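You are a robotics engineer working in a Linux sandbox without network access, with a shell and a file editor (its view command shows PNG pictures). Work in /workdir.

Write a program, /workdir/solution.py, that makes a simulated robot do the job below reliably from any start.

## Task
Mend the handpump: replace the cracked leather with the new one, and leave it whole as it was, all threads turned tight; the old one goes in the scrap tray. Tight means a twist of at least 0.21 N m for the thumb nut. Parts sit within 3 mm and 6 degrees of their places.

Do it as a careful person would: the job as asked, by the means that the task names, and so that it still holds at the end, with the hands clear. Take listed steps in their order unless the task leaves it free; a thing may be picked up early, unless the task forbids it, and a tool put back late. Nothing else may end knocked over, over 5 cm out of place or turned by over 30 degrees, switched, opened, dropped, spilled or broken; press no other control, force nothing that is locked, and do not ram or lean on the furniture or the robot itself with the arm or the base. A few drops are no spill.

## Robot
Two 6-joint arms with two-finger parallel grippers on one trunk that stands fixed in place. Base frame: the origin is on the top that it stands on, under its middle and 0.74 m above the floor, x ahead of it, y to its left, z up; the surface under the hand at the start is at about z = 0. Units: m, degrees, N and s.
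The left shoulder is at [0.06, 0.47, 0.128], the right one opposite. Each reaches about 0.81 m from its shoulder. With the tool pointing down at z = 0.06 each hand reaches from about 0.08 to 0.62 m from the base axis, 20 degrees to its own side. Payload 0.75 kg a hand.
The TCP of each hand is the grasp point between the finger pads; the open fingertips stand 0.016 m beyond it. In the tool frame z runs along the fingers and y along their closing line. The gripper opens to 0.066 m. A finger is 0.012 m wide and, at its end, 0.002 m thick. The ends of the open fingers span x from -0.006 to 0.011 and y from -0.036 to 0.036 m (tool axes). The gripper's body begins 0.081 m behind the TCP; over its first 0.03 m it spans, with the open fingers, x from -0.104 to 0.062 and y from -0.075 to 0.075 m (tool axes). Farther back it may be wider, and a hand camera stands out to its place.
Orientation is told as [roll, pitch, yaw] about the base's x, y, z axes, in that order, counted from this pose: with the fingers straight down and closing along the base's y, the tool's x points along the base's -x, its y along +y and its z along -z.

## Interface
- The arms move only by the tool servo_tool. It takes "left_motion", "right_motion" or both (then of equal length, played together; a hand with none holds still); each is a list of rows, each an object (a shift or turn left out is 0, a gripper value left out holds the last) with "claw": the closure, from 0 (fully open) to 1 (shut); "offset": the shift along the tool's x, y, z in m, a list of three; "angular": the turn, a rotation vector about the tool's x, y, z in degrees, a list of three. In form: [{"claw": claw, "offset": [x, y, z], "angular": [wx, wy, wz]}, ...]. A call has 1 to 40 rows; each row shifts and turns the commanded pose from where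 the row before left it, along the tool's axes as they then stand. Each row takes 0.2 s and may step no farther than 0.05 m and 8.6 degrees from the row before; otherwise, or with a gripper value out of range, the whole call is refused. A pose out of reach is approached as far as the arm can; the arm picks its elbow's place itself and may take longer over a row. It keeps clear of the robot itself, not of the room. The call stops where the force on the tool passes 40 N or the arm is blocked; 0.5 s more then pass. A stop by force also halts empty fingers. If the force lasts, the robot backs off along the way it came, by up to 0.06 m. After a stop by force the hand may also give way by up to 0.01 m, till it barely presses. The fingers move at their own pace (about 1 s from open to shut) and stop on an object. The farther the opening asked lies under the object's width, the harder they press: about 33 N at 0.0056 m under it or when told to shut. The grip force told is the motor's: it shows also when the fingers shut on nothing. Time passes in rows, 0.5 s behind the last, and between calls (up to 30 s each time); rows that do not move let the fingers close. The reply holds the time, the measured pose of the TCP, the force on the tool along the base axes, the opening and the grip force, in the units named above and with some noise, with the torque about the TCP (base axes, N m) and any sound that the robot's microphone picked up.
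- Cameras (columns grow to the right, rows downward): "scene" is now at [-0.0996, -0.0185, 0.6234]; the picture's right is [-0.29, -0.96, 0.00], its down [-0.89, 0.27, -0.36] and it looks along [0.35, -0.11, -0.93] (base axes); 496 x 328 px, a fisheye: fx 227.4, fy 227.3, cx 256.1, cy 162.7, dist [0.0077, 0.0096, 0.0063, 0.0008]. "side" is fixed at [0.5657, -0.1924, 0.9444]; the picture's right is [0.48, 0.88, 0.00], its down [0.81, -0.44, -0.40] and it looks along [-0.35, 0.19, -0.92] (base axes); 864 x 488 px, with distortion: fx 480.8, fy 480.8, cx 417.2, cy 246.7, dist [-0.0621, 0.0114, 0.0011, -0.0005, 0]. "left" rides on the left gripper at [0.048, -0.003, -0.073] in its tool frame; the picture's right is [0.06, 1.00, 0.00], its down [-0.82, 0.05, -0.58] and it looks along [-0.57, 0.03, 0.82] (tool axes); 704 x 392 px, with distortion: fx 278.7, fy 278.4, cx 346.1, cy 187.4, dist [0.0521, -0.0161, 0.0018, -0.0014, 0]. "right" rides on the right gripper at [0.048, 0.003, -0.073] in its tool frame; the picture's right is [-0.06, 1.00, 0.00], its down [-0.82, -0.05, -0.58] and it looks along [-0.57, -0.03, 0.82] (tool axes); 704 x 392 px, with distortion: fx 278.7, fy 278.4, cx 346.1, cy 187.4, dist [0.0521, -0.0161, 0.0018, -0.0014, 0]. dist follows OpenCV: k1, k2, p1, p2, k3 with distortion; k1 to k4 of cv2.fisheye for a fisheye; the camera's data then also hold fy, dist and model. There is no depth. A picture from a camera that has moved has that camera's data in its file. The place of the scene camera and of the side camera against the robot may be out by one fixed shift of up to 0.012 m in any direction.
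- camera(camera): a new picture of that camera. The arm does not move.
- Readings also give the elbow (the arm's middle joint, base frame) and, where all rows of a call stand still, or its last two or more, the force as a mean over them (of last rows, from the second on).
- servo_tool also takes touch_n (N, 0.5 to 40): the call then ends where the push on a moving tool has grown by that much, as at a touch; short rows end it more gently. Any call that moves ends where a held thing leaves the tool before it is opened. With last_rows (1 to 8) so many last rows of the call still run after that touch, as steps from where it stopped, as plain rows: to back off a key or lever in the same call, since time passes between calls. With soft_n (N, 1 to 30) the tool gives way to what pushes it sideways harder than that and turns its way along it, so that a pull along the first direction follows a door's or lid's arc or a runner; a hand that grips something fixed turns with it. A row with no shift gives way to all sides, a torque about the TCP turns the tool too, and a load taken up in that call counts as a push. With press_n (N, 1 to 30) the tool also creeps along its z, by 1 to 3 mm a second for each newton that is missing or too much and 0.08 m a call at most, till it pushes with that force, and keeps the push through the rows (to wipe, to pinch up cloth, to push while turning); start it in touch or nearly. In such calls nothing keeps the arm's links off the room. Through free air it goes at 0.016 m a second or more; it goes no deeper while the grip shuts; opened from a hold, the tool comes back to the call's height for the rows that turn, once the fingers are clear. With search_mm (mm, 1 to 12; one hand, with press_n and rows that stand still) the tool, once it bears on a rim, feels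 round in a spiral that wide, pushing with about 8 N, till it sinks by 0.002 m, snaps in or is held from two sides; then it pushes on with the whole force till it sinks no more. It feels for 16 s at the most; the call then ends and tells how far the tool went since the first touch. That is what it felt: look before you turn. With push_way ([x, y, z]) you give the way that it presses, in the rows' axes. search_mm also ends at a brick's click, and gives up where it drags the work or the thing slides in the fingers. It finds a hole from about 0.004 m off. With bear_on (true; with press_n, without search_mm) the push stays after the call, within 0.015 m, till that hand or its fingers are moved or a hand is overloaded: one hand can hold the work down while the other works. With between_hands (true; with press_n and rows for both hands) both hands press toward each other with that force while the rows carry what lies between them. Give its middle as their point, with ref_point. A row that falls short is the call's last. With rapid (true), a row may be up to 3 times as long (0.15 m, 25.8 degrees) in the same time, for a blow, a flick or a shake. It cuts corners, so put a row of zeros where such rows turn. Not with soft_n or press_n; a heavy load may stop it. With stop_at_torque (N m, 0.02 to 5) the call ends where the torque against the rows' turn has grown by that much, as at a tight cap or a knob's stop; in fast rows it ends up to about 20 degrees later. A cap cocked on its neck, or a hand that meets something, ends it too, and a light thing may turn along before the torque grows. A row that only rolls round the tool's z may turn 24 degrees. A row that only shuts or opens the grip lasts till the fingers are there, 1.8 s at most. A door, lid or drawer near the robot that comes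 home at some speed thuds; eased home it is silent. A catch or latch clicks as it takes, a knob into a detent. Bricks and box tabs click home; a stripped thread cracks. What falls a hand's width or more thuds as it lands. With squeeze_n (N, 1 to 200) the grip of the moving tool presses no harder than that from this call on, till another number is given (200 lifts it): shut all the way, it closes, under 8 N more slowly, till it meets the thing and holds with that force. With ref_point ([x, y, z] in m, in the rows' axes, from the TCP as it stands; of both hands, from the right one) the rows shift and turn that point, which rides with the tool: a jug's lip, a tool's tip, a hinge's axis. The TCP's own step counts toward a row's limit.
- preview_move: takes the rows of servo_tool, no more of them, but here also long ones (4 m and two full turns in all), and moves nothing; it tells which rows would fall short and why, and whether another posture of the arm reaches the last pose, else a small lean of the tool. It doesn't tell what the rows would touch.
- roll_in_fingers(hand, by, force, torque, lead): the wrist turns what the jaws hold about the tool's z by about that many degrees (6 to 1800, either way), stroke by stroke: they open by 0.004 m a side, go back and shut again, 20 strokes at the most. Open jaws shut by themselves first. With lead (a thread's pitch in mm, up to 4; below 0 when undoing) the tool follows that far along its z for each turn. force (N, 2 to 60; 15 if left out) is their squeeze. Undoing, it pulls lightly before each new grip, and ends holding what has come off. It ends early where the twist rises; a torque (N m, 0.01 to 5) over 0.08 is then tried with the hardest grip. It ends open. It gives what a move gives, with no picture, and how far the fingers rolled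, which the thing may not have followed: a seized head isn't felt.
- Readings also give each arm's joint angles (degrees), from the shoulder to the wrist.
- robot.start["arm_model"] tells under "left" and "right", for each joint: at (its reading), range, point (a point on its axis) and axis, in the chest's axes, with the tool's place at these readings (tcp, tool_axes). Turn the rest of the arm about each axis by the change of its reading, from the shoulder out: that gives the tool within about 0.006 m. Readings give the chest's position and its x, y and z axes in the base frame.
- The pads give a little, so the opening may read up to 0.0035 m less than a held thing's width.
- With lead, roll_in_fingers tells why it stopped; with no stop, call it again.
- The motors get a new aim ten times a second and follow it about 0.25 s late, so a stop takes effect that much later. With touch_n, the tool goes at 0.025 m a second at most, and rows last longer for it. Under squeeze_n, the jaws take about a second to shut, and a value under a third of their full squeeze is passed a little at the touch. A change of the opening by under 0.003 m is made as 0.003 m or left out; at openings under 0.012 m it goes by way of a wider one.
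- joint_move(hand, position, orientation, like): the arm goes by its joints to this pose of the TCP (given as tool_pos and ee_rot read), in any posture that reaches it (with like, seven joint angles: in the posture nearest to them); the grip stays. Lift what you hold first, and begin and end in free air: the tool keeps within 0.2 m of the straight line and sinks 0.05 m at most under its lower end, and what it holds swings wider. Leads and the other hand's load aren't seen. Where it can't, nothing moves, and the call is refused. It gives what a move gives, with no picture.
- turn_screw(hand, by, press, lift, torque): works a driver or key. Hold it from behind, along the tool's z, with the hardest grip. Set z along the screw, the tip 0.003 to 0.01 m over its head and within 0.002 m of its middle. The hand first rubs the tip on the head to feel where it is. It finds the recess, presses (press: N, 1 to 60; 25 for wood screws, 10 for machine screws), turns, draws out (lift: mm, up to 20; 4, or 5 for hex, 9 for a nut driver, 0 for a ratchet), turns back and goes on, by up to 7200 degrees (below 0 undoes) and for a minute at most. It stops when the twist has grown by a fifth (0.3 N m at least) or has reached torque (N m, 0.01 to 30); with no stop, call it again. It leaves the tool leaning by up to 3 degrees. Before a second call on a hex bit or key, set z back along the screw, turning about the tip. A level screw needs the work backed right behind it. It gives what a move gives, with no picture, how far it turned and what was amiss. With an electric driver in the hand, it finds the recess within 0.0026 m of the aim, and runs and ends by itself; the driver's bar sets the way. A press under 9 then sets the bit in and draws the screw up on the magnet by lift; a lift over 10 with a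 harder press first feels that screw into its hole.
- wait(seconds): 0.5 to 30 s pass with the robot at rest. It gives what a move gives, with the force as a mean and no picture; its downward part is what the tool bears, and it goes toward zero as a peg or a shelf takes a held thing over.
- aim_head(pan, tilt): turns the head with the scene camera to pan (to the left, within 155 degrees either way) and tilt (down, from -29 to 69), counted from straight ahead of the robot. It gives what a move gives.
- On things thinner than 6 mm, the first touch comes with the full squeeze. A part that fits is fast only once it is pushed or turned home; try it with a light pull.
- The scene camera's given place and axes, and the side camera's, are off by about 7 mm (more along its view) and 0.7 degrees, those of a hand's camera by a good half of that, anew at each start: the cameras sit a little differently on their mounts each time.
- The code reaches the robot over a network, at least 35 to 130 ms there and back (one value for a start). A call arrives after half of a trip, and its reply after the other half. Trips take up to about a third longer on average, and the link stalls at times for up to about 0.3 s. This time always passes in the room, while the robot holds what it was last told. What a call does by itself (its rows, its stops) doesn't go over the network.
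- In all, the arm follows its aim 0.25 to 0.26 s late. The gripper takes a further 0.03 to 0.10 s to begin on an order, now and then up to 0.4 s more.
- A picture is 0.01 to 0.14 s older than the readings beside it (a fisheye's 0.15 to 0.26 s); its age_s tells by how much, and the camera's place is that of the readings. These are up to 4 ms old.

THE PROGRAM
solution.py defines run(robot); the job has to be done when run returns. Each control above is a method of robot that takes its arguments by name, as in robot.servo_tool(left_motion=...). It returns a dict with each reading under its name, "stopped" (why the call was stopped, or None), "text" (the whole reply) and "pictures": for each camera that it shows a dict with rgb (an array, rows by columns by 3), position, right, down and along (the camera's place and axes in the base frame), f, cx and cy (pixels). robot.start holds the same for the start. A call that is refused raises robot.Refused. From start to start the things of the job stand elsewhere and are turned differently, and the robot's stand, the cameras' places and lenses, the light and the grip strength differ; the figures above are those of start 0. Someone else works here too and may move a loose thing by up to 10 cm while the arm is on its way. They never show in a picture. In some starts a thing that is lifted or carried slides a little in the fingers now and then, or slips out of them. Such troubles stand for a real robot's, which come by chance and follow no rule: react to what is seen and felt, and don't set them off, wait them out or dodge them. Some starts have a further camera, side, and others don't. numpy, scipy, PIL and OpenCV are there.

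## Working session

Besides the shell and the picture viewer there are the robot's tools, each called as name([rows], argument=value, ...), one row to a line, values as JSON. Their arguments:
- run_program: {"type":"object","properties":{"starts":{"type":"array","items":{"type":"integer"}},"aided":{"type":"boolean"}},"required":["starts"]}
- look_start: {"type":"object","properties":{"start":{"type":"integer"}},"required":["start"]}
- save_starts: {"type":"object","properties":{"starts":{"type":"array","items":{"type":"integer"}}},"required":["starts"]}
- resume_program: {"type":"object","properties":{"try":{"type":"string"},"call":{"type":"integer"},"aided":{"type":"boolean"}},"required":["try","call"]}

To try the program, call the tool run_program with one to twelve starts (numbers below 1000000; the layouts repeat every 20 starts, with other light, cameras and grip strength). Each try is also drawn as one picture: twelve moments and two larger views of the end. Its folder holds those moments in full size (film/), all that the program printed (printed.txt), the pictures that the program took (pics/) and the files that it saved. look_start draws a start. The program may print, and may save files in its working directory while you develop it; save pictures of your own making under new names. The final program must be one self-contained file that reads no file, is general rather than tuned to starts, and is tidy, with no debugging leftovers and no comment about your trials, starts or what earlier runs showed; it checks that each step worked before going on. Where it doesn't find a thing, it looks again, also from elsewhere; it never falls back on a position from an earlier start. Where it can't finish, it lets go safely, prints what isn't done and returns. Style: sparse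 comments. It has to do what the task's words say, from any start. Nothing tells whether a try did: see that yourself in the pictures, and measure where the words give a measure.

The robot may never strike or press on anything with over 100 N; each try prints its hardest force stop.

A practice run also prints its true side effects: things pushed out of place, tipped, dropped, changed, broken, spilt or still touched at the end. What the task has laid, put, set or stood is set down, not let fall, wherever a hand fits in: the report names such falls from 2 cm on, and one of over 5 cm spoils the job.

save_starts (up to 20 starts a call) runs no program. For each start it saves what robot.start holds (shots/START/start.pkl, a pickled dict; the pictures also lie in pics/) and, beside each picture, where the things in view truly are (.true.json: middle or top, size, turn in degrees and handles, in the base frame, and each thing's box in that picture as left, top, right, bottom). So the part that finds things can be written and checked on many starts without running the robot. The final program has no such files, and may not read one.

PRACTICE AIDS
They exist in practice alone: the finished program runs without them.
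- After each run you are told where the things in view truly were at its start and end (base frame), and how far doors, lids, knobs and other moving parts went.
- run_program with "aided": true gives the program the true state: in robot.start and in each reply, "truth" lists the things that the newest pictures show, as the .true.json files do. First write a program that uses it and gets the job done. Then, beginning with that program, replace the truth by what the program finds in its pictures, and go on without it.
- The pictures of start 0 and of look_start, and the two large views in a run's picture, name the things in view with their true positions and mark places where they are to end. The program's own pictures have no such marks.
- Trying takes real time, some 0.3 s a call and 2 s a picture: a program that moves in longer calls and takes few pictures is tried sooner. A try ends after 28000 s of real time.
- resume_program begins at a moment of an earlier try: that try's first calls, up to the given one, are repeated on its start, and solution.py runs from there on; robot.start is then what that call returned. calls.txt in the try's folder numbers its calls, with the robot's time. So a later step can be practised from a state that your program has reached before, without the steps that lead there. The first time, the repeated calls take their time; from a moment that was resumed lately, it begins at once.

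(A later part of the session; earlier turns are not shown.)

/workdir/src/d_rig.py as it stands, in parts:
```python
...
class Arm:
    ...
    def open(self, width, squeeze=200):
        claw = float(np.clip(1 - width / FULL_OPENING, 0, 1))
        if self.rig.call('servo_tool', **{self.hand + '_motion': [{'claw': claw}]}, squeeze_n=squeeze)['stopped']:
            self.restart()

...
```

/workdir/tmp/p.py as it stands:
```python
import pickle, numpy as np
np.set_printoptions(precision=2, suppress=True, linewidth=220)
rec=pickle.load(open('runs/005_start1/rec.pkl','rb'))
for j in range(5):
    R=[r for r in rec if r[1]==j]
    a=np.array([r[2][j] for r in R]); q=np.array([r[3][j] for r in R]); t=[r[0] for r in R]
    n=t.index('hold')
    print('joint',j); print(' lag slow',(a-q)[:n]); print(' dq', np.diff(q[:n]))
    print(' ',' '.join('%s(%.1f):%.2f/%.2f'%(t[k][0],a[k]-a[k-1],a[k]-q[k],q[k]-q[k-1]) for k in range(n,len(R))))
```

```bash
cd /workdir; cat src/b_vis.py; cat dev/rf.py; cat dev/dbg.py
```

```text
# ---------------------------------------------------------------- solids

COLOURS = {'table': (100, 130, 165), 'wood': (210, 160, 100), 'red': (160, 45, 38), 'iron': (58, 56, 56),
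           'brass': (175, 130, 40), 'knurl': (100, 63, 18), 'shade': (45, 36, 15), 'bore': (50, 35, 20),
           'steel': (105, 100, 98), 'thread': (150, 145, 140), 'hole': (70, 50, 55), 'paint': (65, 55, 42),
           'leather': (215, 140, 70), 'cracked': (66, 62, 58), 'tin': (118, 128, 142), 'paper': (230, 225, 210),
           'finger': (35, 35, 36)}


class Solid:
    """A convex outline drawn out along z, to `top` if it tapers. `edges` names those to fit: top, bottom, sides."""

    def __init__(self, outline, z0, z1, colour, edges='tbs', frame=np.eye(4), side=None, top=None):
        count = len(outline)
        self.edges = edges
        self.low = apply(frame, np.c_[outline, np.full(count, z0)])
        self.high = apply(frame, np.c_[outline if top is None else top, np.full(count, z1)])
        self.colours = np.array([COLOURS[side or colour], COLOURS[colour]], float)
        self.along = np.roll(self.low, -1, 0) - self.low
        self.normals = np.vstack([unit(np.cross(self.along, self.high - self.low)), -frame[:3, 2], frame[:3, 2]])
        self.offsets = (self.normals * np.vstack([self.low, self.low[0], self.high[0]])).sum(1)

    def hit(self, eye, rays):
        """Distance along each ray to the solid (inf for a miss), and whether it meets an end face."""
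        speed = rays @ self.normals.T
        reach = (self.offsets - self.normals @ eye) / np.where(np.abs(speed) < 1e-9, 1e-9, speed)
        enter = np.where(speed < 0, reach, -np.inf)
        near, far = enter.max(1), np.where(speed >= 0, reach, np.inf).min(1)
        return np.where((near <= far) & (near > 0), near, np.inf), enter.argmax(1) >= len(self.low)

    def at(self, index, height):
        corner = np.floor(index).astype(int)
        part, height = (index - corner)[:, None], height[:, None]
        first, second = (self.low[k] * (1 - height) + self.high[k] * height for k in (corner, (corner + 1) % len(self.low)))
        return first * (1 - part) + second * part

    def samples(self, eye, pitch):
        """Places (outline index, height) and directions of points on the edges that may show from eye."""
        facing = self.normals @ eye > self.offsets
        front = facing[:-2]
        pitch *= norm(eye - (self.low + self.high).mean(0) / 2)
        found = [np.zeros((0, 5))]
        for height, name, ring in ((1, 't', self.high), (0, 'b', self.low)):
            if name in self.edges:
                run = np.r_[0, np.cumsum(np.linalg.norm(np.roll(ring, -1, 0) - ring, axis=1))]
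                count = int(np.clip(run[-1] / pitch, 10, 160))
                index = np.interp((np.arange(count) + 0.5) / count * run[-1], run, np.arange(len(run)))
                index = index[front[index.astype(int)] | facing[height - 2]]
                found.append(np.c_[index, index * 0 + height, unit(self.along[index.astype(int)])])
        if 's' in self.edges:
            for corner in np.flatnonzero(front != np.roll(front, 1)):
                way = self.high[corner] - self.low[corner]
                count = min(int(norm(way) / pitch), 40)
                heights = (np.arange(count) + 0.5) / max(count, 1)
                found.append(np.c_[np.full(count, corner), heights, np.tile(unit(way), (count, 1))])
        found = np.vstack(found)
        return found[:, 0], found[:, 1], found[:, 2:]


def circle(radius, x=0.0, y=0.0, count=36):
    angle = np.arange(count) * 2 * np.pi / count
    radius /= np.sqrt(np.cos(np.pi / count))
    return np.c_[x + radius * np.cos(angle), y + radius * np.sin(angle)]


def box(x0, x1, y0, y1):
    return [(x0, y0), (x1, y0), (x1, y1), (x0, y1)]


# ---------------------------------------------------------------- pictures

class Picture:
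    def __init__(self, shot):
        axes = np.array([shot['right'], shot['down'], shot['along']], float).T
        self.told = pose(shot['position'], Rotation.from_matrix(axes).as_matrix())
        self.rgb = np.asarray(shot['rgb'])[..., :3]
        self.focal = np.array([shot['f'], shot.get('fy', shot['f'])])
        self.centre = np.array([shot['cx'], shot['cy']])
        self.dist = np.r_[np.asarray(shot.get('dist', []), float), np.zeros(5)][:5]
        self.fisheye = shot.get('model') == 'fisheye'
        self.size = np.array(self.rgb.shape[1::-1])
        smooth = cv2.GaussianBlur(self.rgb.astype(np.float32), (0, 0), 0.7)
        self.smooth = smooth * np.float32(125 / np.percentile(smooth.mean(2), 75))

    def bend(self, flat):
        square = (flat ** 2).sum(-1, keepdims=True)
        if self.fisheye:
            angle = np.arctan(np.sqrt(square))
            return unit(flat) * angle * np.polyval([*self.dist[3::-1], 1], angle ** 2)
        k1, k2, p1, p2, k3 = self.dist
        skew = np.array([p2, p1])
        capped = np.minimum(square, 3.0)
        return flat * (1 + capped * (k1 + capped * (k2 + capped * k3)) + 2 * (flat @ skew)[..., None]) + capped * skew

    def pixels(self, points):
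        """Pixels of points given in the camera's frame."""
        return self.bend(points[..., :2] / np.maximum(points[..., 2:], 1e-3)) * self.focal + self.centre

    def rays(self, pixels):
        bent = (np.asarray(pixels, float) - self.centre) / self.focal
        if self.fisheye:
            size = angle = np.linalg.norm(bent, axis=-1, keepdims=True)
            for _ in range(8):
                angle = size / np.polyval([*self.dist[3::-1], 1], angle ** 2)
            return np.concatenate([unit(bent) * np.sin(angle), np.cos(angle)], -1)
        flat = bent
        for _ in range(6):
            flat = flat + bent - self.bend(flat)
        return unit(np.concatenate([flat, np.ones_like(flat[..., :1])], -1))

    def inside(self, pixels, margin=3):
        return ((pixels > margin) & (pixels < self.size - 1 - margin)).all(-1)

    def colour(self, pixels):
        pixels = np.asarray(pixels, np.float32)
        return cv2.remap(self.smooth, pixels[..., 0], pixels[..., 1], cv2.INTER_LINEAR, borderMode=cv2.BORDER_REPLICATE)


def cast(bodies, rays):
    """Depth, colour and number of the first solid that each ray meets. bodies: (solids, pose in the camera)."""
    depth, which = np.full(len(rays), np.inf), np.full(len(rays), -1)
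    colour = np.tile(np.array(COLOURS['table'], float), (len(rays), 1))
    number = 0
    for solids, frame in bodies:
        eye, local = inv(frame)[:3, 3], rays @ frame[:3, :3]
        for solid in solids:
            reach, end = solid.hit(eye, local)
            nearer = reach < depth
            depth[nearer], which[nearer], colour[nearer] = reach[nearer], number, solid.colours[end[nearer].astype(int)]
            number += 1
    return depth, colour, which


class Edges:
    """The points on a body's edges that show in a picture, with the change of colour to expect across each."""

    def __init__(self, picture, solids, frame, others, spacing=4.0):
        eye = inv(frame)[:3, 3]
        rows = [np.zeros((0, 9))]
        for number, solid in enumerate(solids):
            index, height, way = solid.samples(eye, spacing / picture.focal[0])
            rows.append(np.c_[solid.at(index, height), way, index * 0 + number, index, height])
        rows = np.vstack(rows)
        seen = apply(frame, rows[:, :3])
        keep = picture.inside(picture.pixels(seen)) & (seen[:, 2] > 0.02)
        rows, seen = rows[keep], seen[keep]
        pixels = picture.pixels(seen)
        along = unit(picture.pixels(apply(frame, rows[:, :3] + 1e-4 * rows[:, 3:6])) - pixels)
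        normals = along[:, ::-1] * [1, -1]
        rays = picture.rays(np.vstack([pixels - 1.2 * normals, pixels + 1.2 * normals]))
        depth, colour, which = (np.array(np.split(a, 2)) for a in cast([(solids, frame)] + others, rays))
        own = which == rows[:, 6]
        clear = own | (depth > np.linalg.norm(seen, axis=1) - 0.004)
        keep = own.any(0) & clear.all(0)
        self.points, self.normals, self.rows = rows[keep, :3], normals[keep], rows[keep, 6:]
        self.change = (colour[1] - colour[0])[keep]
        self.signed = np.linalg.norm(self.change, axis=1) > 45

    def profiles(self, picture, pixels, reach):
        """Edge strength along each normal, from -reach to reach in half pixels."""
        steps = np.arange(-2 * reach - 1, 2 * reach + 2) / 2
        spots = pixels[:, None] + steps[:, None] * self.normals[:, None]
        side = self.normals[:, None, ::-1] * [1, -1]
        colour = sum(picture.colour(spots + k * side) for k in (-1, 0, 1)) / 3
        slope = colour[:, 2:] - colour[:, :-2]
        signed = np.maximum((slope * unit(self.change)[:, None]).sum(-1), 0)
        strength = np.where(self.signed[:, None], signed, 0.6 * np.linalg.norm(slope, axis=-1))
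        return strength * picture.inside(spots[:, 1:-1], 0)

    def match(self, picture, pixels, reach):
        """Offset to the best edge near each point, and its weight."""
        strength = self.profiles(picture, pixels, reach)
        steps = np.arange(-2 * reach, 2 * reach + 1) / 2
        peaks = (strength[:, 1:-1] >= strength[:, 2:]) & (strength[:, 1:-1] > strength[:, :-2])
        score = peaks * strength[:, 1:-1] * np.exp(-0.5 * (steps[1:-1] / (0.7 * reach)) ** 2)
        best, rows = score.argmax(1) + 1, np.arange(len(pixels))
        before, top, after = (strength[rows, best + k] for k in (-1, 0, 1))
        offset = steps[best] + 0.25 * np.clip((after - before) / np.maximum(2 * top - before - after, 1e-6), -2, 2)
        return offset, (score.max(1) > 0) * np.clip((top - 4) / 12, 0, 1)


class Fit:
    """Fits an unknown pose so that a body's edges fall on the picture's.

    `frame` is the first guess and `cover` the covariance of its error (see nudged). place(frame) gives
    the body's pose in the camera, others(frame) the other bodies there. `support` is the share of the
    edges that were met, `count` their number.
    """

    def __init__(self, picture, solids, frame, cover, place, others):
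        self.picture, self.solids, self.place, self.others = picture, solids, place, others
        self.start, self.root = frame, np.linalg.cholesky(cover)
        self.frame, self.cover, self.support, self.count, self.surprise = frame, cover, 0.0, 0, 0.0
        results = [result for result in map(self.refine, self.guesses()) if result]
        if results:
            _, step, known, self.support, self.count = max(results, key=lambda result: result[0])
            self.frame, self.surprise = self.at(step), norm(step)
            self.cover = self.root @ np.linalg.inv(known) @ self.root.T

    @property
    def merit(self):
        """The support, less a share for lying far from the guess."""
        return (self.support - 0.035 * self.surprise) * (self.count >= 12)

    def at(self, step):
        return nudged(self.start, self.root @ step)

    def linear(self, edges, step):
        def pixels(at):
            return self.picture.pixels(apply(self.place(self.at(at)), edges.points))
        now = pixels(step)
        return now, np.stack([(pixels(step + 0.01 * axis) - now) / 0.01 for axis in np.eye(6)], -1)

    def find_edges(self, step, spacing=4.0):
        return Edges(self.picture, self.solids, self.place(self.at(step)), self.others(self.at(step)), spacing)

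    def guesses(self):
        """Likely steps, from a random search that narrows down on ever sharper edge profiles."""
        rng = np.random.default_rng(0)
        edges = self.find_edges(np.zeros(6), 6.0)
        if len(edges.points) < 8:
            return []
        pixels, slope = self.linear(edges, np.zeros(6))
        wide = float(np.median(np.linalg.norm(slope, axis=(1, 2))))
        if wide < 1.5:
            return [np.zeros(6)]
        dx, dy = (cv2.Sobel(self.picture.smooth, cv2.CV_32F, *k, scale=1 / 8) for k in ((1, 0), (0, 1)))
        ways = np.round(np.arctan2(edges.normals[:, 1], edges.normals[:, 0]) / (np.pi / 8)).astype(int) % 8
        both = np.sqrt((dx ** 2 + dy ** 2).sum(-1))
        maps = []
        for way in np.arange(8) * np.pi / 8:
            across = np.linalg.norm(dx * np.float32(np.cos(way)) + dy * np.float32(np.sin(way)), axis=-1)
            maps.append((across / (both + 1e-3)) ** 8 * np.clip((both - 3) / 15, 0, 1))
        steps = rng.normal(size=(3000, 6)) * 1.2
        blur = max(wide / 5, 1.5)
        for _ in range(7):
            soft = np.array([cv2.GaussianBlur(m, (0, 0), blur) - cv2.GaussianBlur(m, (0, 0), 3 * blur) for m in maps]) * blur
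            spots = np.round(pixels + np.einsum('nij,kj->kni', slope, steps, optimize=True)).astype(int)
            u, v = np.clip(spots[..., 0], 0, soft.shape[2] - 1), np.clip(spots[..., 1], 0, soft.shape[1] - 1)
            score = soft[ways, v, u].mean(1) - 0.004 * (steps ** 2).sum(1)
            order = np.argsort(-score)
            best = []
            for k in order[:400]:
                if all(np.abs(spots[k] - spots[j]).mean() > 1.2 * blur for j in best):
                    best.append(k)
                    if len(best) == 12:
                        break
            best = steps[best]
            if blur <= 1.5:
                break
            flat = np.einsum('nij,ni->nj', slope, edges.normals)
            cover = np.linalg.inv(flat.T @ flat / len(flat) / (1.3 * blur) ** 2 + np.eye(6) * 2)
            steps = np.repeat(best, 150, 0) + rng.multivariate_normal(np.zeros(6), cover / 2, 150 * len(best))
            blur = max(blur * 0.6, 1.5)
        return [np.zeros(6)] + list(best[:3])

    def refine(self, step):
        for reach, fresh in ((6, True), (4, False), (3, True), (2, False), (2, False)):
            if fresh:
                edges = self.find_edges(step)
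                if len(edges.points) < 8:
                    return None
            pixels, slope = self.linear(edges, step)
            offset, weight = edges.match(self.picture, pixels, reach)
            slope = np.einsum('nij,ni->nj', slope, edges.normals)
            change = np.zeros(6)
            for _ in range(6):
                robust = weight / (1 + ((offset - slope @ change) / (0.25 * reach)) ** 2) ** 2
                known = (slope.T * robust) @ slope / 1.5 ** 2 + np.eye(6)
                change = np.linalg.solve(known, (slope.T * robust) @ offset / 1.5 ** 2 - step)
            step = step + change
        good = weight * np.exp(-0.5 * ((offset - slope @ change) / 0.7) ** 2)
        support = float(np.average(good, weights=edges.signed + 0.02))
        return good.sum() - 0.3 * len(good) - 0.5 * step @ step, step, known, support, int(good.sum())

# rf.py RUN PREV K...: refit the held thing in picture K, starting from its in-hand pose at picture PREV
exec(open('/workdir/dev/fake.py').read())
class FA:
    def __init__(s,dev): s.d=dev; s.opening=dev['opening']; s.held=None; s.hand=dev['hand']
    def camera(s): return s.d['cam']
    def mount(s): return s.d['mount']
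    def tool(s): return s.d['cam']@inv(s.d['mount'])
def state(run,k,prev=None):
    pic,dev=shot(run,k); j=Job(Fake(int(run.split('start')[1])%20)); B=inv(dev['base']); j.rig.state[:3]=*B[:2,3],heading(B[:,0])
    a=FA(dev); pd=shot(run,prev)[1] if prev else dev
    for t,(n,p,lost,seated,held) in zip(j.things,pd['things']):
        t.frame,t.lost,t.seated=p,lost,seated
        if held: t.holder=a; a.held=t; t.frame=inv(FA(pd).tool())@p
    return j,a,pic
if __name__=='__main__' and len(sys.argv)>3:
    run,prev=sys.argv[1],int(sys.argv[2])
    for k in map(int,sys.argv[3:]):
        j,a,pic=state(run,k,prev); f0=j.fit; out=[]
        def fit(*x):
            f=f0(*x); out.append('%.2f/%d/%.1f'%(f.support,f.count,f.surprise)); return f
        j.fit=fit; t0=time.time(); r=j.refit(pic,a,a.held); p=a.held.pose
        print(k,a.held.name,r,mm(p[:3,3]),'tilt %.1f'%tilt(p),'stroke',j.stroke,' '.join(out),'%.1fs'%(time.time()-t0))


# ======== dev only
import pickle, time, os, traceback
np.set_printoptions(precision=2, suppress=True, linewidth=220)
LOG, TRACE, JOB, DEPTH, LOG0 = [], [], [], [0], []
def mm(g): return (np.asarray(g) * ([1e3, 1e3, 1e3, 1, 1, 1] if len(g) == 6 else 1e3)).round(1)
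def note(*a): TRACE.append('#%d %s%s' % (len(LOG), ' ' * DEPTH[0], ' '.join(map(str, a))))
_call = Rig.call
def call(self, name, **kw):
    r = _call(self, name, **kw)
    LOG.append((name, kw, {k: ({c: {a: b for a, b in p.items() if a != 'rgb'} for c, p in v.items()} if k == 'pictures' else v) for k, v in r.items()}))
    if 'text' in r and name != 'camera':
        ex = [l for l in r['text'].split('\n') if not any(l.startswith(k) for k in ('clock', 'left_', 'right_', 'chest', 'head', 'left joints allow', 'right joints allow', 'stops so far'))]
        if ex or r['stopped']: note('!!', name, ' | '.join(ex)[:400])
    return r
Rig.call = call
def truth(name):
    for n, kw, r in LOG[::-1][:3]:
        if r.get('truth'):
            c = [t['centre'] for t in LOG0[0] if 'plunger' in t['name']][0]
            return ' '.join('T%s%s' % (tuple(int(round(x)) for x in 1e3 * np.r_[np.subtract(t['centre'], c)[:2], t['foot_top_z'][0]]), t['tilt'] or '') for t in r['truth'] if name.replace('left ', '').replace('right ', '') in t['name'] and 'foot_top_z' in t)
def brief(a): return getattr(a, 'name', None) or getattr(a, 'hand', None) or (mm(a[:3, 3]) if getattr(a, 'shape', 0) == (4, 4) else a if isinstance(a, (int, float, str)) else getattr(a, '__name__', ''))
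def wrapm(cls, name, after=None, before=True):
    f = getattr(cls, name)
    def g(self, *a, **k):
        n = len(LOG)
        if before: note(name, *map(brief, a), 't=%.0f' % JOB[0].rig.reply['clock']); DEPTH[0] += 1
        try: r = f(self, *a, **k)
        except Trouble as e:
            if before: note('TROUBLE', e)
            raise
        finally: DEPTH[0] -= before
        if after: after(self, r, len(LOG) - n, *a, **k)
        return r
    setattr(cls, name, g)
def st(arm):
    r = arm.rig.reply
    return 'F%s T%s w%.1f g%.0f' % (r[arm.hand + '_wrist_force'], r[arm.hand + '_ft_torque'], arm.opening * 1e3, r[arm.hand + '_grasp_force'])
for n in ('survey', 'seek', 'scan', 'take', 'put', 'carry', 'undo', 'run_down', 'tighten', 'sight_barrel'):
    if hasattr(Job, n): wrapm(Job, n)
wrapm(Job, 'plan', lambda s, r, n, *a: note('plan', brief(a[1]), r and (r[0].hand, 'lean %.0f' % np.degrees(np.arccos(np.clip(-r[1][2, 2], -1, 1))), mm(r[2][:3, 3]))), False)
wrapm(Bench, 'drive', lambda s, r, n, arm, goal: note('drive', arm.hand, n, mm(arm.tool()[:3, 3]), 'miss', mm(gap(arm.frames(goal)[6], arm.tool())[:3]), 'q', arm.joints.round(), 'bias', arm.bias[1:5].round(2), 'drag', arm.drag[1:3].round(2)), False)
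wrapm(Arm, 'settle', lambda s, r, n, goal, *a, point=(0, 0, 0), **k: note('settle', n, mm(gap(goal @ pose(point), s.tool() @ pose(point)))), False)
wrapm(Arm, 'open', lambda s, r, n, w, *a: note('open', w, st(s)), False)
wrapm(Arm, 'twist', lambda s, r, n, w, *a, **k: note('twist %.0f -> %.1f aim %.1f' % (w, s.joints[5] * s.chain.sense, s.aim[5] * s.chain.sense), st(s), r), False)
wrapm(Arm, 'feel_in', lambda s, r, n: note('feel_in at', mm(s.held.pose[:3, 3]), st(s)), False)
wrapm(Arm, 'dip', lambda s, r, n, d: note('dip', n, 'left %.1f' % (1e3 * (s.tool()[2, 3] - d)), 'at', mm(s.held.pose[:3, 3]), st(s)), False)
_push, _move = Arm.push, Arm.move
def push(self, goal, *a, **k):
    rows = []
    def move(s, g, *a, **k):
        r = _move(s, g, *a, **k); e = gap(g, s.tool()) * 1e3
        rows.append('%.1f/%.1f/%.1f/%.0f' % ((s.tool()[2, 3] - goal[2, 3]) * 1e3, -e[2], norm(e[:2]), s.force)); return r
    Arm.move = move
    try: return _push(self, goal, *a, **k)
    finally: Arm.move = _move; note('push h/lag/side/F', *rows)
Arm.push = push
_fit, _learn, _look = Bench.fit, Rig.learn, Bench.study
def fit(self, picture, camera, arm, thing, frame, cover):
    f = _fit(self, picture, camera, arm, thing, frame, cover)
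    p = arm.tool() @ f.frame if thing.holder else f.frame
    note(' fit', thing.name, 's%.2f n%d u%.1f' % (f.support, f.count, f.surprise), 'd', mm(gap(f.frame, frame)), 'at', mm(p[:3, 3]), 'tilt %.1f' % tilt(p), truth(thing.name) or '')
    return f
def learn(self, predict, fit_with, accept):
    def fw(*a):
        f = fit_with(*a); note(' learn', predict.__name__, 's%.2f n%d u%.1f' % (f.support, f.count, f.surprise), mm(gap(f.frame, f.start)), '' if accept(f) else 'NO'); return f
    return _learn(self, predict, fw, accept)
def look(self, picture, arm, *things):
    r = _look(self, picture, arm, *things)
    LOG[-1][2]['dev'] = dict(hand=arm.hand, cam=arm.camera(), mount=arm.mount(), opening=arm.opening, base=self.rig.base(), things=[(t.name, t.pose, t.lost, t.seated, bool(t.holder)) for t in self.things])
    return r
Bench.fit, Rig.learn, Bench.study = fit, learn, look
_init = Job.__init__
def init(self, robot): JOB.append(self); LOG0.append(robot.start.get('truth')); _init(self, robot)
Job.__init__ = init
_run = run
def run(robot):
    try: _run(robot)
    except Exception: note(traceback.format_exc().replace("\n", " | ")[-600:]); print(traceback.format_exc()[-700:])
    finally:
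        open('trace.txt', 'w').write('\n'.join(TRACE) + '\n'); pickle.dump(LOG, open('log.pkl', 'wb'))
        print('calls', len(LOG), 'pictures', sum(n == 'camera' for n, _, _ in LOG), 'cpu %.0f' % time.process_time())
```

```bash
cd /workdir; cat dev/tr.sh dev/p.py dev/res.py dev/ed.py dev/fake.py; W=150 dev/tr.sh 030_start120 740 910 'learn|settle|drive|open' | awk '!/ fit / || /s0\.[3-9]/' | head -90
```

```text
#!/bin/bash
# tr.sh RUN FROM TO [grep -v pattern]
awk -v a=$2 -v b=$3 '{n=substr($1,2)+0; if(n>=a&&n<=b) print}' /workdir/runs/$1*/trace.txt | grep -Ev "${4:-^$}" | sed -E 's/\[ +/[/g; s/ +\]/]/g; s/([0-9.]) +/\1 /g; s/\. / /g; s/\.\]/]/g; s/, None\)/)/g' | cut -c1-${W:-200}
exec(open('/workdir/dev/lib.py').read())
# p.py RUN COLS SCALE k[:crop]...   (env D=1 draws the model)
run,cols,scale=sys.argv[1],int(sys.argv[2]),float(sys.argv[3]); ims=[]
SH={'pump':BASE,'barrel':barrel_shape(0),'left thumb nut':NUT,'right thumb nut':NUT,'weight':WEIGHT,'cracked leather':leather_shape('cracked'),'new leather':leather_shape('leather'),'peg board':PEG_BOARD,'scrap tray':TRAY,'leaflet':LEAFLET,'mug':MUG}
for a in sys.argv[4:]:
    r=run
    if '/' in a: r,a=a.split('/')
    k,*crop=a.split(':'); pic,dev=shot(r,int(k))
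    im=cv2.resize(pic.rgb[...,::-1].copy(),None,fx=2,fy=2,interpolation=cv2.INTER_CUBIC)
    if os.environ.get('D') and dev:
        B=[(SH[n],inv(dev['cam'])@p) for n,p,lost,_,_ in dev['things'] if not lost]+[(finger_shape(dev['opening']),inv(dev['mount']))]
        for i,(S,f) in enumerate(B[:-1]): im=draw(pic,Edges(pic,S,f,B[:i]+B[i+1:]),f,im)
    if crop: x0,y0,x1,y1=[2*int(c) for c in crop]; im=im[y0:y1,x0:x1].copy()
    im=cv2.resize(im,None,fx=scale/2,fy=scale/2,interpolation=cv2.INTER_AREA); cv2.putText(im,k,(3,14),0,0.5,(0,255,0),1); ims.append(im)
mont(ims,'/workdir/tmp/a.png',cols,1.0)
# res.py RUN CALL STEP [extra.py]: builds solution.py that goes on from a moment of a try (arms in free air)
import pickle,sys,glob,os,numpy as np
run,k,step=sys.argv[1],int(sys.argv[2]),int(sys.argv[3])
L=pickle.load(open(glob.glob(f'/workdir/runs/{run}*/log.pkl')[0],'rb'))
dev=[r['dev'] for n,kw,r in L[:k] if 'dev' in r][-1]
s=int(glob.glob(f'/workdir/runs/{run}*/')[0].split('start')[1].strip('/'))
S=pickle.load(open(f'/workdir/shots/{s%20}/start.pkl','rb'))
T0=[t for t in L[13][2]['truth'] if 'plunger' in t['name']]
extra=open(sys.argv[4]).read() if len(sys.argv)>4 else 'def prepare(job): pass\n'
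open('/workdir/tmp/res_x.py','w').write(f'''
{extra}
class Proxy:
    def __init__(s, r): s.r = r; s.start = {{'arm_model': {S['arm_model']!r}, **r.start, 'chest position': {list(S['chest position'])!r}, 'truth': {T0!r}}}
    def __getattr__(s, n): return getattr(s.r, n)
def survey(self):
    B = inv(np.array({dev['base'].tolist()!r})); self.rig.state[:3] = *B[:2, 3], heading(B[:, 0])
    for t, (n, p, lost, seated, held) in zip(self.things, {[(n,p.tolist(),bool(a),bool(b),bool(c)) for n,p,a,b,c in dev['things']]!r}):
        t.frame, t.lost, t.seated = np.array(p), lost, seated
    self.on_peg = {step} < 8
    self.rig.call('wait', seconds=1)
    for arm in self.arms:
        arm.anchor(); arm.open(FULL_OPENING); self.sight_fingers(arm)
    picture = self.head_picture(HEAD_VIEWS[0])
    self.overview = self.table_view(picture, self.bodies(self.rig.base() @ picture.told, None))
    self.overview.tones[:] = np.where((cv2.dilate(np.uint8(self.overview.tones[..., RED] > 0.3), np.ones((35, 35))) > 0)[..., None], UNSEEN, self.overview.tones)
    for arm in self.arms[::-1]: self.sight_pump(arm)
    prepare(self)
Job.survey = survey
_steps = Job.steps
Job.steps = lambda self: _steps(self)[{step}:{os.environ.get('END','')}]
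_run2 = run
def run(robot): _run2(Proxy(robot))
''')
os.system('/workdir/dev/mk.sh dev/dbg.py tmp/res_x.py')
def sub(f,a,b):
    f='/workdir/src/'+f+'.py'; s=open(f).read(); assert s.count(a)==1,(f,a,s.count(a)); open(f,'w').write(s.replace(a,b))
def between(f,a,z,b):
    """replace from a up to (not including) z; z None = end"""
    f='/workdir/src/'+f+'.py'; s=open(f).read(); assert s.count(a)==1,(f,a,s.count(a)); i=s.index(a); j=len(s) if z is None else s.index(z,i+1); open(f,'w').write(s[:i]+b+s[j:])
exec(open('/workdir/dev/lib.py').read())
TR={}
for s in range(20):
    T={}
    for f in glob.glob(f'/workdir/shots/{s}/pics/*.true.json'):
        for t in json.load(open(f))['things']: T[t['name']]=t
    TR[s]=T
class Fake:
    Refused=ValueError
    def __init__(s,k): s.start=pickle.load(open(f'/workdir/shots/{k}/start.pkl','rb'))
class OV:
    grid=np.array([[[9,9,0.]]])
    def layer(s,*a): return np.zeros((1,1))
def fake(k):
    j=Job(Fake(k)); T=TR[k]
    j.rig.state[:2]=T['pump plunger']['centre'][:2]; B=j.rig.base()
    for th,n,y0 in ((j.tray,'scrap tray',0),(j.pegs,'peg board',0),(j.leaflet,'handpump leaflet',90)):
        if n not in T: print('missing',n); T[n]=dict(centre=[.13,-.13] if 'tray' in n else T['new leather']['centre'],yaw=0)
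        th.frame=B@pose((*T[n]['centre'][:2],0),spin('z',T[n]['yaw']+y0)); th.lost=False
    j.leather.frame=j.pegs.frame@pose(.02*Z); j.leather.lost=False; j.overview=OV()
    for a in j.arms: a.joints=a.home.copy(); a.seat=pose((.048,0,-.073),np.array([[0,1,0],[-.82,0,-.57],[-.57,0,.82]]).T)
    return j
#743 fit barrel s0.45 n41 u0.5 d [-0.9 1.2 0 0.1 -0.1 -2.3] at [-113 291.8 87] tilt 67.1 T(-122, 340, -39)116
#743 fit barrel s0.48 n37 u0.8 d [-1.6 0.3 -0.1 0.4 0.1 -4.4] at [-93.5 305.8 27.2] tilt 70.3 T(-122, 340, -39)116
#752 scan barrel  2 t=1258
#756 fit barrel s0.37 n42 u0.9 d [-1.2 3.1 -0.2 0.2 0.1 -2] at [-114.1 295.4 86.7] tilt 67.2 T(-122, 340, -39)116
#756 fit barrel s0.33 n42 u0.9 d [-2.1 0.4 -0.2 -0 0.3 5] at [-129.1 290.5 86.7] tilt 67.0 T(-122, 340, -39)116
#756 fit barrel s0.42 n41 u0.8 d [-2 1.9 -0.1 0.1 0 -2.9] at [-91.8 305.9 27.2] tilt 70.7 T(-122, 340, -39)116
#760 fit barrel s0.44 n39 u0.8 d [-1.9 -1.8 -0.5 -0.3 0.6 0.4] at [-137.9 291.3 86.4] tilt 66.7 T(-122, 340, -39)116
#765 scan barrel  2 t=1301
#769 fit barrel s0.38 n41 u0.9 d [-1.3 3.2 -0.1 0.1 0 -2.1] at [-113.9 295.2 86.8] tilt 67.1 T(-122, 340, -39)116
#769 fit barrel s0.35 n33 u2.2 d [-4.5 7.4 -0.1 -0.4 -0.3 -3.1] at [-90.9 305.3 27.2] tilt 71.2 T(-122, 340, -39)116
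#773 fit barrel s0.43 n36 u0.9 d [-2.5 -1.5 -0.5 -0.3 0.7 0.3] at [-138.1 291.4 86.5] tilt 66.7 T(-122, 340, -39)116
#773 scan barrel  2 t=1326
#777 fit barrel s0.39 n47 u0.3 d [-0.3 -0.9 0.1 0.1 0.3 0.2] at [-139.7 289.6 87] tilt 67.1 T(-122, 340, -39)116
#777 fit barrel s0.32 n38 u1.4 d [-4 -2.1 -0.6 -0.4 -0 -5] at [-92.4 309.6 28.3] tilt 88.6 T(-122, 340, -39)116
#777 fit barrel s0.33 n38 u1.5 d [-3.3 -4.6 -0.5 -0.4 -0 -2.1] at [-113.6 294.1 86.4] tilt 66.6 T(-122, 340, -39)116
#781 fit barrel s0.36 n45 u1.3 d [-4.6 -1 -0.7 -0.1 0.1 -2.1] at [-114.9 297.7 86.2] tilt 67.0 T(-122, 340, -39)116
#781 fit barrel s0.33 n42 u1.7 d [2.3 -5.3 0.3 -1.2 -0.3 4] at [-134.1 291.2 87.2] tilt 65.8 T(-122, 340, -39)116
#781 fit barrel s0.34 n45 u0.8 d [-1 0.9 -0.1 -0.6 0 -4.9] at [-94.2 305.4 27.2] tilt 71.3 T(-122, 340, -39)116
#781 fit barrel s0.33 n45 u2.1 d [0.1 6.5 0.3 -1 -0.2 9.5] at [-94.5 304.9 27.6] tilt 71.7 T(-122, 340, -39)116
#781 scan barrel  6 t=1353
#802 TROUBLE the barrel was not found
#802 TROUBLE the barrel was not found
#802 carry barrel [0 0 30] 0.0262 t=1415
#802 seek barrel t=1415
#802 scan barrel  1 t=1415
#811 scan barrel  2 t=1438
#815 fit barrel s0.39 n56 u0.4 d [-0.9 -0.3 -0.3 -0.1 0 -2.3] at [-114 295.7 86.7] tilt 66.9 T(-122, 340, -40)116
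#815 fit barrel s0.34 n51 u1.7 d [4 5.5 0.2 -0.1 0.1 -0.8] at [-114.7 296.5 87.2] tilt 66.9 T(-122, 340, -40)116
#819 fit barrel s0.38 n47 u0.8 d [2.3 -1 -0.1 -0.2 -0.3 3.4] at [-136.8 289.8 86.9] tilt 66.8 T(-122, 340, -40)116
#819 fit barrel s0.30 n38 u1.6 d [-3.4 -5.1 -0.6 -0.5 -0 -2.7] at [-110.5 290.9 86.3] tilt 66.6 T(-122, 340, -40)116
#824 scan barrel  2 t=1474
#828 fit barrel s0.38 n43 u0.5 d [-0.8 0.9 -0.3 -0 0.1 -2.4] at [-114.9 296.1 86.6] tilt 67.0 T(-122, 340, -40)116
#828 fit barrel s0.41 n41 u1.5 d [-3.7 4.6 -0.1 -0.1 -0.2 -2.9] at [-91.7 305.6 27.1] tilt 70.9 T(-122, 340, -40)116
#828 fit barrel s0.36 n44 u0.9 d [-1.3 -2.1 -0.2 -0.6 0.1 4.7] at [-129.5 291 86.8] tilt 66.4 T(-122, 340, -40)116
#832 fit barrel s0.46 n43 u0.8 d [-1.3 -2.3 -0.6 -0.3 0.5 0.2] at [-138.5 290.8 86.4] tilt 66.7 T(-122, 340, -40)116
#837 scan barrel  2 t=1512
#841 fit barrel s0.31 n29 u1.6 d [-5.8 2.3 -0.2 -0.4 -0 2.8] at [-102.5 301.6 28.7] tilt 88.7 T(-123, 340, -40)116
#841 fit barrel s0.39 n41 u0.9 d [-1.6 3.2 -0.2 0.2 0.1 -2.2] at [-114.6 295 86.8] tilt 67.2 T(-123, 340, -40)116
#841 fit barrel s0.40 n38 u1.5 d [-5.2 2.2 -0.4 0.2 -0.2 -3.1] at [-92 305.9 26.8] tilt 70.7 T(-123, 340, -40)116
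#845 fit barrel s0.43 n35 u0.5 d [-0 -1.5 -0.3 -0.4 0.1 0.3] at [-139 291.2 86.6] tilt 66.6 T(-123, 340, -40)116
#845 scan barrel  2 t=1534
#849 fit barrel s0.39 n49 u0.8 d [-1.3 -2.1 -0.5 -0.3 0.5 1.8] at [-134.8 291.1 86.5] tilt 66.8 T(-123, 340, -40)116
#849 fit barrel s0.31 n38 u2.0 d [-3 -6.6 -1 -0.8 -0.1 -2.5] at [-113.3 294.8 86] tilt 66.2 T(-123, 340, -40)116
#853 fit barrel s0.38 n45 u0.6 d [-1.9 -0.1 -0.4 0 -0 -2.2] at [-115.3 295.3 86.5] tilt 67.0 T(-123, 340, -40)116
#853 fit barrel s0.33 n44 u0.9 d [1.8 0.7 0.4 -0.4 -0.3 5.5] at [-128.7 290.9 87.4] tilt 66.6 T(-123, 340, -40)116
#853 scan barrel  6 t=1557
#879 TROUBLE the barrel was not found
#879 TROUBLE the barrel was not found
#879 carry barrel [0 0 30] 0.0262 t=1641
#879 seek barrel t=1641
#879 scan barrel  1 t=1641
#888 scan barrel  2 t=1669
#892 fit barrel s0.46 n44 u0.9 d [-0.4 -3.1 0.1 -0.2 -0 -2.8] at [-113.3 287.5 87] tilt 66.8 T(-123, 339, -41)116
#892 fit barrel s0.48 n36 u0.9 d [0.2 2.4 0.1 -0 -0 -5.1] at [-95.5 304.9 27.4] tilt 70.8 T(-123, 339, -41)116
#896 fit barrel s0.43 n37 u0.7 d [-1.9 -1.1 -0.1 -0.1 0.6 0.9] at [-137.9 290.4 86.8] tilt 66.9 T(-123, 339, -41)116
#901 fit barrel s0.34 n13 u0.6 d [3.1 -1.4 0 -0 -0 -1] at [-106.1 284.3 28.9] tilt 88.3 T(-138, 331, -55)113
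#901 scan barrel  2 t=1709
#905 fit barrel s0.37 n50 u3.7 d [3.8 14 1.3 0.1 -0.3 2.6] at [-125.5 293.4 30.2] tilt 88.2 T(-138, 331, -55)113
#905 fit barrel s0.79 n80 u1.6 d [5.4 1.2 -0.6 -0.3 0 6.1] at [-141.5 283.2 86.3] tilt 66.7 T(-138, 331, -55)113
#905 fit barrel s0.30 n41 u0.6 d [0.6 2.3 0.2 -0.1 -0 1] at [-125.6 295.2 27.5] tilt 70.9 T(-138, 331, -55)113
#905 found barrel [-141.5 283.2 86.3] tilt 113 T(-138, 331, -55)113
#905 plan aside None
#905 plan lying ('left', 'lean 120', array([-38.4, 211.7,  87.3]))
#905 take barrel left [5.1 3 70.3] t=1718
#909 fit barrel s0.65 n137 u0.7 d [-0 -1 -1 0.1 0.3 0] at [-141.5 282.2 85.4] tilt 66.8 T(-138, 331, -55)113
```

```bash
cd /workdir; D=1 python3 dev/p.py 030_start120 2 0.9 743 756 760 769 896 905
```

```text
(no output)
```

View /workdir/tmp/a.png

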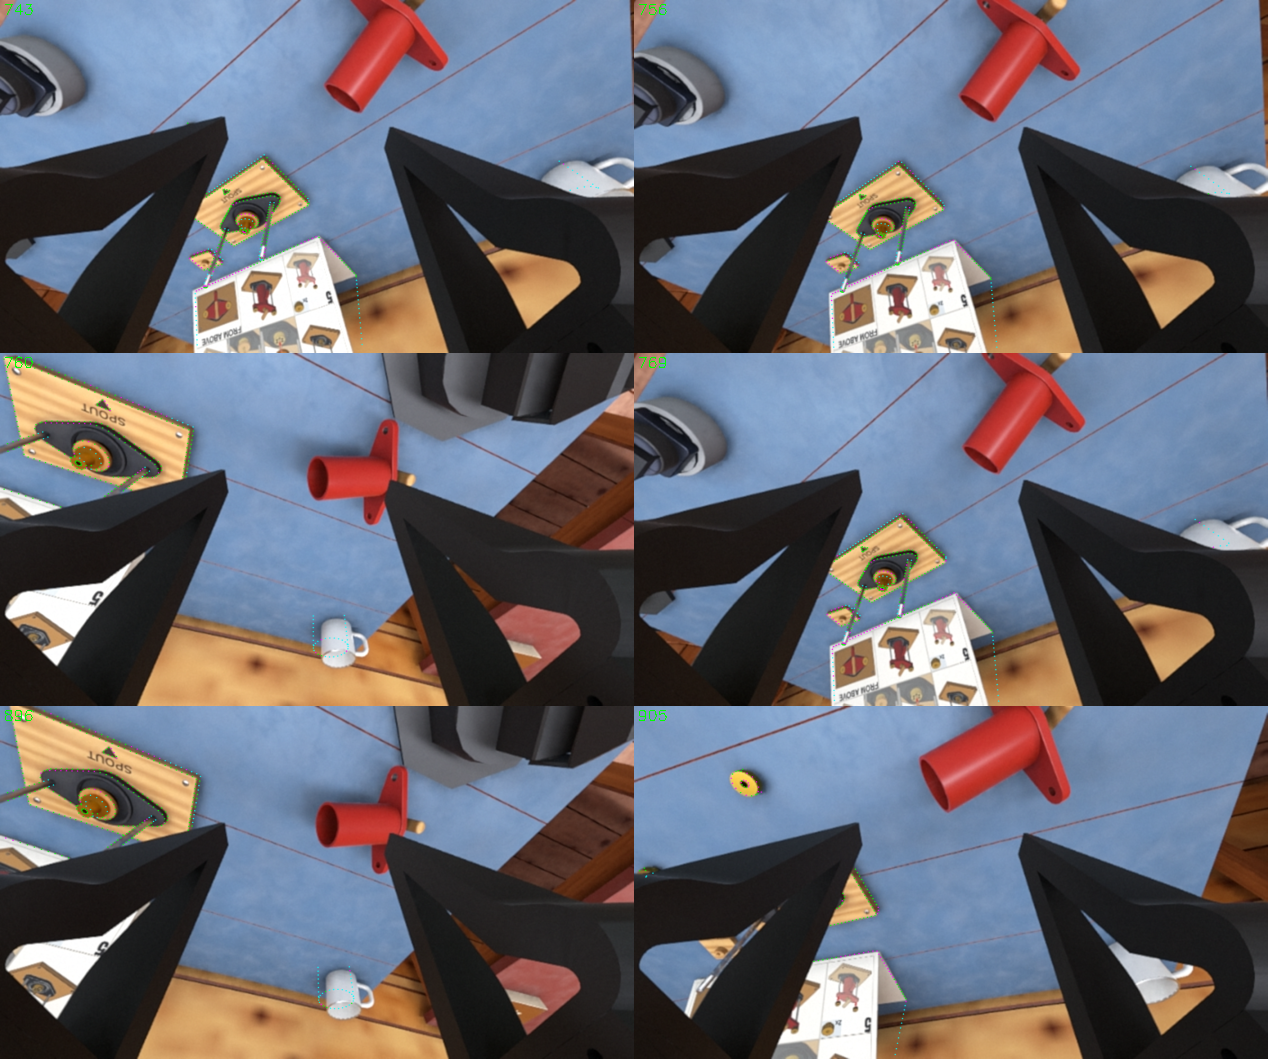

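```bash
cd /workdir; W=150 dev/tr.sh 030_start120 1040 1200 'learn|settle|drive|open|twist' | awk '!/ fit / || /s0\.[4-9]/' | head -60
```

```text
#1044 push h/lag/side/F 24.5/0.8/0.7/2 22.2/0.5/0.2/2 21.3/1.6/0.5/2 19.1/1.4/0.5/2 16.9/1.2/0.7/2 16.3/2.6/0.5/2 13.6/1.9/0.1/1 12.6/2.9/0.6/3 8.3/0.
#1057 push h/lag/side/F 5.1/1.6/0.0/6 4.9/2.9/0.2/12 4.7/4.2/0.2/6 4.6/5.6/0.3/11 4.5/7.0/0.3/11 4.1/8.1/0.4/11 3.9/9.4/0.4/16 3.8/10.8/0.4/20 3.8/12.
#1058 found barrel [-0 0.1 30.2] tilt 0 seated T(-21, -1, 30)
#1061 fit barrel s0.63 n173 u1.8 d [0.8 -1.1 0.5 -0 0.2 -0.3] at [0.8 -1 30.7] tilt 0.2 T(-21, -1, 30)
#1061 fit barrel s0.64 n177 u0.9 d [1 -1.4 0.6 -0.2 0 -0.3] at [1 -1.3 30.8] tilt 0.2 T(-21, -1, 30)
#1062 sight_barrel t=2091
#1065 fit barrel s0.87 n147 u0.5 d [-0.3 0.2 -0.3 -0.1 -0 0.1] at [0.7 -1.1 29.7] tilt 0.1 T(-21, -1, 30)
#1065 fit barrel s0.87 n149 u0.6 d [-0.4 0.5 -0 -0 0 0.2] at [0.6 -0.8 30] tilt 0.0 T(-21, -1, 30)
#1068 fit barrel s0.70 n128 u0.6 d [0.3 -0.2 0.1 -0 -0.3 0.1] at [0.9 -1 30.1] tilt 0.3 T(-21, -1, 30)
#1068 fit barrel s0.71 n123 u0.3 d [-0 -0 0 -0 -0 0] at [0.5 -0.8 30] tilt 0.0 T(-21, -1, 30)
#1068 carry left thumb nut [0 64 150] 0.009000000000000015 t=2107
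#1068 plan [0 64 150] ('left', 'lean 0', array([0.,  64., 150]))
#1068 take left thumb nut left [-0 0 21] t=2107
#1074 fit left thumb nut s0.89 n70 u0.7 d [-0.1 -1.8 -0.5 0 0 -0] at [-188.6 49.3 0] tilt 0.0 T(-189, 49, 0) T(-109, -188, 0)
#1076 fit left thumb nut s0.86 n76 u0.2 d [0.3 -0.2 -0.2 0 0.1 -0.1] at [-188.2 49.2 -0.2] tilt 0.1 T(-189, 49, 0) T(-109, -188, 0)
#1078 fit left thumb nut s0.71 n69 u0.2 d [-0.2 -0.1 0.3 -0 0 0] at [-188.4 49.1 0.1] tilt 0.0 T(-189, 49, 0) T(-109, -188, 0)
#1086 push h/lag/side/F -22.6/-0.6/1.0/-6 -17.0/-0.0/1.4/-5 -11.8/0.2/1.0/-5 -7.8/-1.0/0.8/-5 -1.8/0.0/0.6/-5 4.5/1.3/0.7/-5
#1086 DROP left thumb nut 27 [-187.7 48.6 31.6]
#1088 TROUBLE the left thumb nut slipped out of the fingers
#1088 TROUBLE the left thumb nut slipped out of the fingers
#1088 carry left thumb nut [0 64 150] 0.009000000000000015 t=2145
#1088 seek left thumb nut t=2145
#1088 scan left thumb nut  1 t=2145
#1092 fit left thumb nut s0.67 n25 u0.7 d [-1.4 0.4 -2.1 -0.1 -0.5 0.9] at [-189.5 48.1 7.5] tilt 0.5 T(-188, 48, 0) T(-109, -188, 0)
#1092 fit left thumb nut s0.94 n35 u0.3 d [0.6 0.7 0.1 0 0.3 -0.2] at [-187.5 48.4 -2.2] tilt 0.3 T(-188, 48, 0) T(-109, -188, 0)
#1092 fit left thumb nut s0.92 n34 u0.2 d [0.1 0.6 -0.3 -0 0.1 -0.4] at [-188 48.3 -0.3] tilt 0.1 T(-188, 48, 0) T(-109, -188, 0)
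#1092 found left thumb nut [-187.5 48.4 -2.2] tilt 0 T(-188, 48, 0) T(-109, -188, 0)
#1092 plan [0 64 150] ('left', 'lean 0', array([0.,  64., 150]))
#1092 take left thumb nut left [0 0 21] t=2150
#1096 fit left thumb nut s0.87 n68 u0.7 d [0.1 -0.1 1.4 0 0 0] at [-187.3 48.2 -0.9] tilt 0.0 T(-188, 48, 0) T(-109, -188, 0)
#1099 fit left thumb nut s0.87 n78 u0.3 d [-0 -0.2 0.5 0 0 0] at [-187.3 48.1 -0.3] tilt 0.0 T(-188, 48, 0) T(-109, -188, 0)
#1101 fit left thumb nut s0.71 n70 u0.2 d [-0.2 -0.1 0.3 -0 -0 0] at [-187.5 48 -0] tilt 0.0 T(-188, 48, 0) T(-109, -188, 0)
#1111 push h/lag/side/F -27.6/-1.3/0.3/-5 -22.1/-0.8/0.7/-7 -17.2/-0.8/0.4/-6 -11.7/-0.3/0.7/-5 -6.1/0.3/0.6/-6 -1.2/-0.1/0.6/-5 3.2/-0.8/0.8/-6
#1111 DROP left thumb nut 31 [-186.8 48.4 34.5]
#1113 TROUBLE the left thumb nut slipped out of the fingers
#1113 TROUBLE the left thumb nut slipped out of the fingers
#1113 carry left thumb nut [0 64 150] 0.009000000000000015 t=2186
#1113 seek left thumb nut t=2186
#1113 scan left thumb nut  1 t=2186
#1117 fit left thumb nut s0.54 n20 u0.6 d [-1.8 -1.2 -0.4 0.1 -0 -0.6] at [-194.7 55 -0.4] tilt 0.1 T(-194, 53, -7)42 T(-109, -188, 0)
#1117 fit left thumb nut s0.44 n7 u0.3 d [0.6 1.1 0.1 0 0 0.4] at [-205.2 57.1 14.9] tilt 90.0 T(-194, 53, -7)42 T(-109, -188, 0)
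#1117 fit left thumb nut s0.61 n12 u1.3 d [-2.5 0 -4.6 -1.1 -2 0] at [201.6 -36.7 108.4] tilt 2.3 T(-194, 53, -7)42 T(-109, -188, 0)
#1117 fit left thumb nut s0.59 n20 u1.2 d [2.1 -4.1 2.4 3.4 2.2 0.5] at [-118 -173.6 16.7] tilt 4.1 T(-194, 53, -7)42 T(-109, -188, 0)
#1117 fit left thumb nut s0.42 n5 u1.1 d [1.1 -4.1 2.4 0.2 -1.3 -3.8] at [-133 -168.8 31.5] tilt 88.7 T(-194, 53, -7)42 T(-109, -188, 0)
#1117 found left thumb nut [-118 -173.6 16.7] tilt 4 T(-194, 53, -7)42 T(-109, -188, 0)
#1117 plan [0 64 150] ('left', 'lean 20', array([0.,  64., 150]))
#1117 take left thumb nut left [-2.2 3.9 20.2] t=2192
#1123 TROUBLE the left thumb nut is not seen where it should be
#1123 TROUBLE the left thumb nut is not seen where it should be
#1123 carry left thumb nut [0 64 150] 0.009000000000000015 t=2213
#1123 seek left thumb nut t=2213
#1123 scan left thumb nut  1 t=2213
#1131 fit left thumb nut s0.68 n27 u0.4 d [-1.4 -0.4 0 -0 -0.1 0.6] at [-164.4 -141 0] tilt 0.1 T(-194, 53, -7)42 T(-165, -141, 0)
#1131 found left thumb nut [-164.4 -141 0] tilt 0 T(-194, 53, -7)42 T(-165, -141, 0)
#1131 plan [0 64 150] ('left', 'lean 10', array([0.,  64., 150]))
#1131 take left thumb nut left [-0.6 2.2 20.8] t=2234
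#1139 fit left thumb nut s0.84 n67 u0.5 d [-1.4 0.7 0.3 -0 -0 0] at [-165.8 -140.3 0.3] tilt 0.0 T(-194, 53, -7)42 T(-165, -141, 0)
#1141 fit left thumb nut s0.83 n74 u0.1 d [-0 -0.1 0.1 0 -0 0] at [-165.8 -140.4 0.4] tilt 0.0 T(-194, 53, -7)42 T(-165, -141, 0)
#1143 fit left thumb nut s0.76 n74 u0.2 d [-0.1 0.4 0.1 -0 -0 -0] at [-166 -140 0.4] tilt 0.0 T(-194, 53, -7)42 T(-165, -141, 0)
#1156 push h/lag/side/F -34.4/-4.4/0.5/-4 -32.4/-7.4/1.5/-5 -24.3/-4.3/1.7/-2 -21.8/-6.8/1.8/-6 -16.9/-6.9/1.9/-5 -11.2/-6.2/1.6/-4 -4.2/-4.2/1.6/-2 -
```

```bash
cd /workdir; W=150 dev/tr.sh 030_start120 1250 1500 'learn|settle|drive|open|twist' | awk '!/ fit / || /s0\.[4-9]/' | grep -E 'found|TROUBLE|take' | head -24; python3 - <<'E'
import pickle
L=pickle.load(open('/workdir/runs/030_start120/log.pkl','rb'))
print([i+1 for i,(n,k,r) in enumerate(L) if n=='camera' and i>1290])
print([t for t in L[-3][2].get('truth',[]) if 'nut' in t['name']])
E
```

```text
#1253 TROUBLE the right thumb nut is not seen where it should be
#1253 TROUBLE the right thumb nut is not seen where it should be
#1266 found right thumb nut [-195.9 55.7 -0.1] tilt 0 T(-194, 53, -7)42 T(0, 64, 143)
#1266 take right thumb nut right [-0.9 -3.3 20.6] t=2483
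#1275 TROUBLE the right thumb nut is not seen where it should be
#1275 TROUBLE the right thumb nut is not seen where it should be
#1282 found right thumb nut [-196.3 56.1 -0.1] tilt 0 T(-194, 53, -7)42 T(0, 64, 143)
#1282 take right thumb nut right [-0.9 -3.3 20.6] t=2535
#1290 TROUBLE the right thumb nut is not seen where it should be
#1290 TROUBLE the right thumb nut is not seen where it should be
#1297 found right thumb nut [-196.3 56.2 -0.2] tilt 0 T(-194, 53, -7)42 T(0, 64, 143)
#1297 take right thumb nut right [-0.9 -3.2 20.6] t=2586
#1305 TROUBLE the right thumb nut is not seen where it should be
#1305 TROUBLE the right thumb nut is not seen where it should be
#1312 found right thumb nut [-196.3 56.3 -0.5] tilt 0 T(-194, 53, -7)42 T(0, 64, 143)
#1312 take right thumb nut right [-0.9 -3.3 20.6] t=2635
#1320 TROUBLE the right thumb nut is not seen where it should be
#1320 TROUBLE the right thumb nut is not seen where it should be
#1327 found right thumb nut [-196.2 56.1 -0.5] tilt 0 T(-194, 53, -7)42 T(0, 64, 143)
#1327 take right thumb nut right [-0.9 -3.3 20.6] t=2685
#1335 TROUBLE the right thumb nut is not seen where it should be
#1335 TROUBLE the right thumb nut is not seen where it should be
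#1342 found right thumb nut [-196.1 56 -0.4] tilt 0 T(-194, 53, -7)42 T(0, 64, 143)
#1342 take right thumb nut right [-0.9 -3.3 20.6] t=2736
[1297, 1304, 1305, 1312, 1319, 1320, 1327, 1334, 1335, 1342, 1349, 1350]
[{'name': 'thumb nut', 'centre': [0.181, 0.103, 0.012], 'size': [0.03, 0.03, 0.016], 'yaw': -9.0, 'tilt': 42, 'foot_top_z': [-0.007, 0.031]}, {'name': 'thumb nut', 'centre': [0.375, 0.114, 0.151], 'size': [0.03, 0.03, 0.016], 'yaw': 30.0, 'tilt': 0, 'foot_top_z': [0.143, 0.159]}]
```

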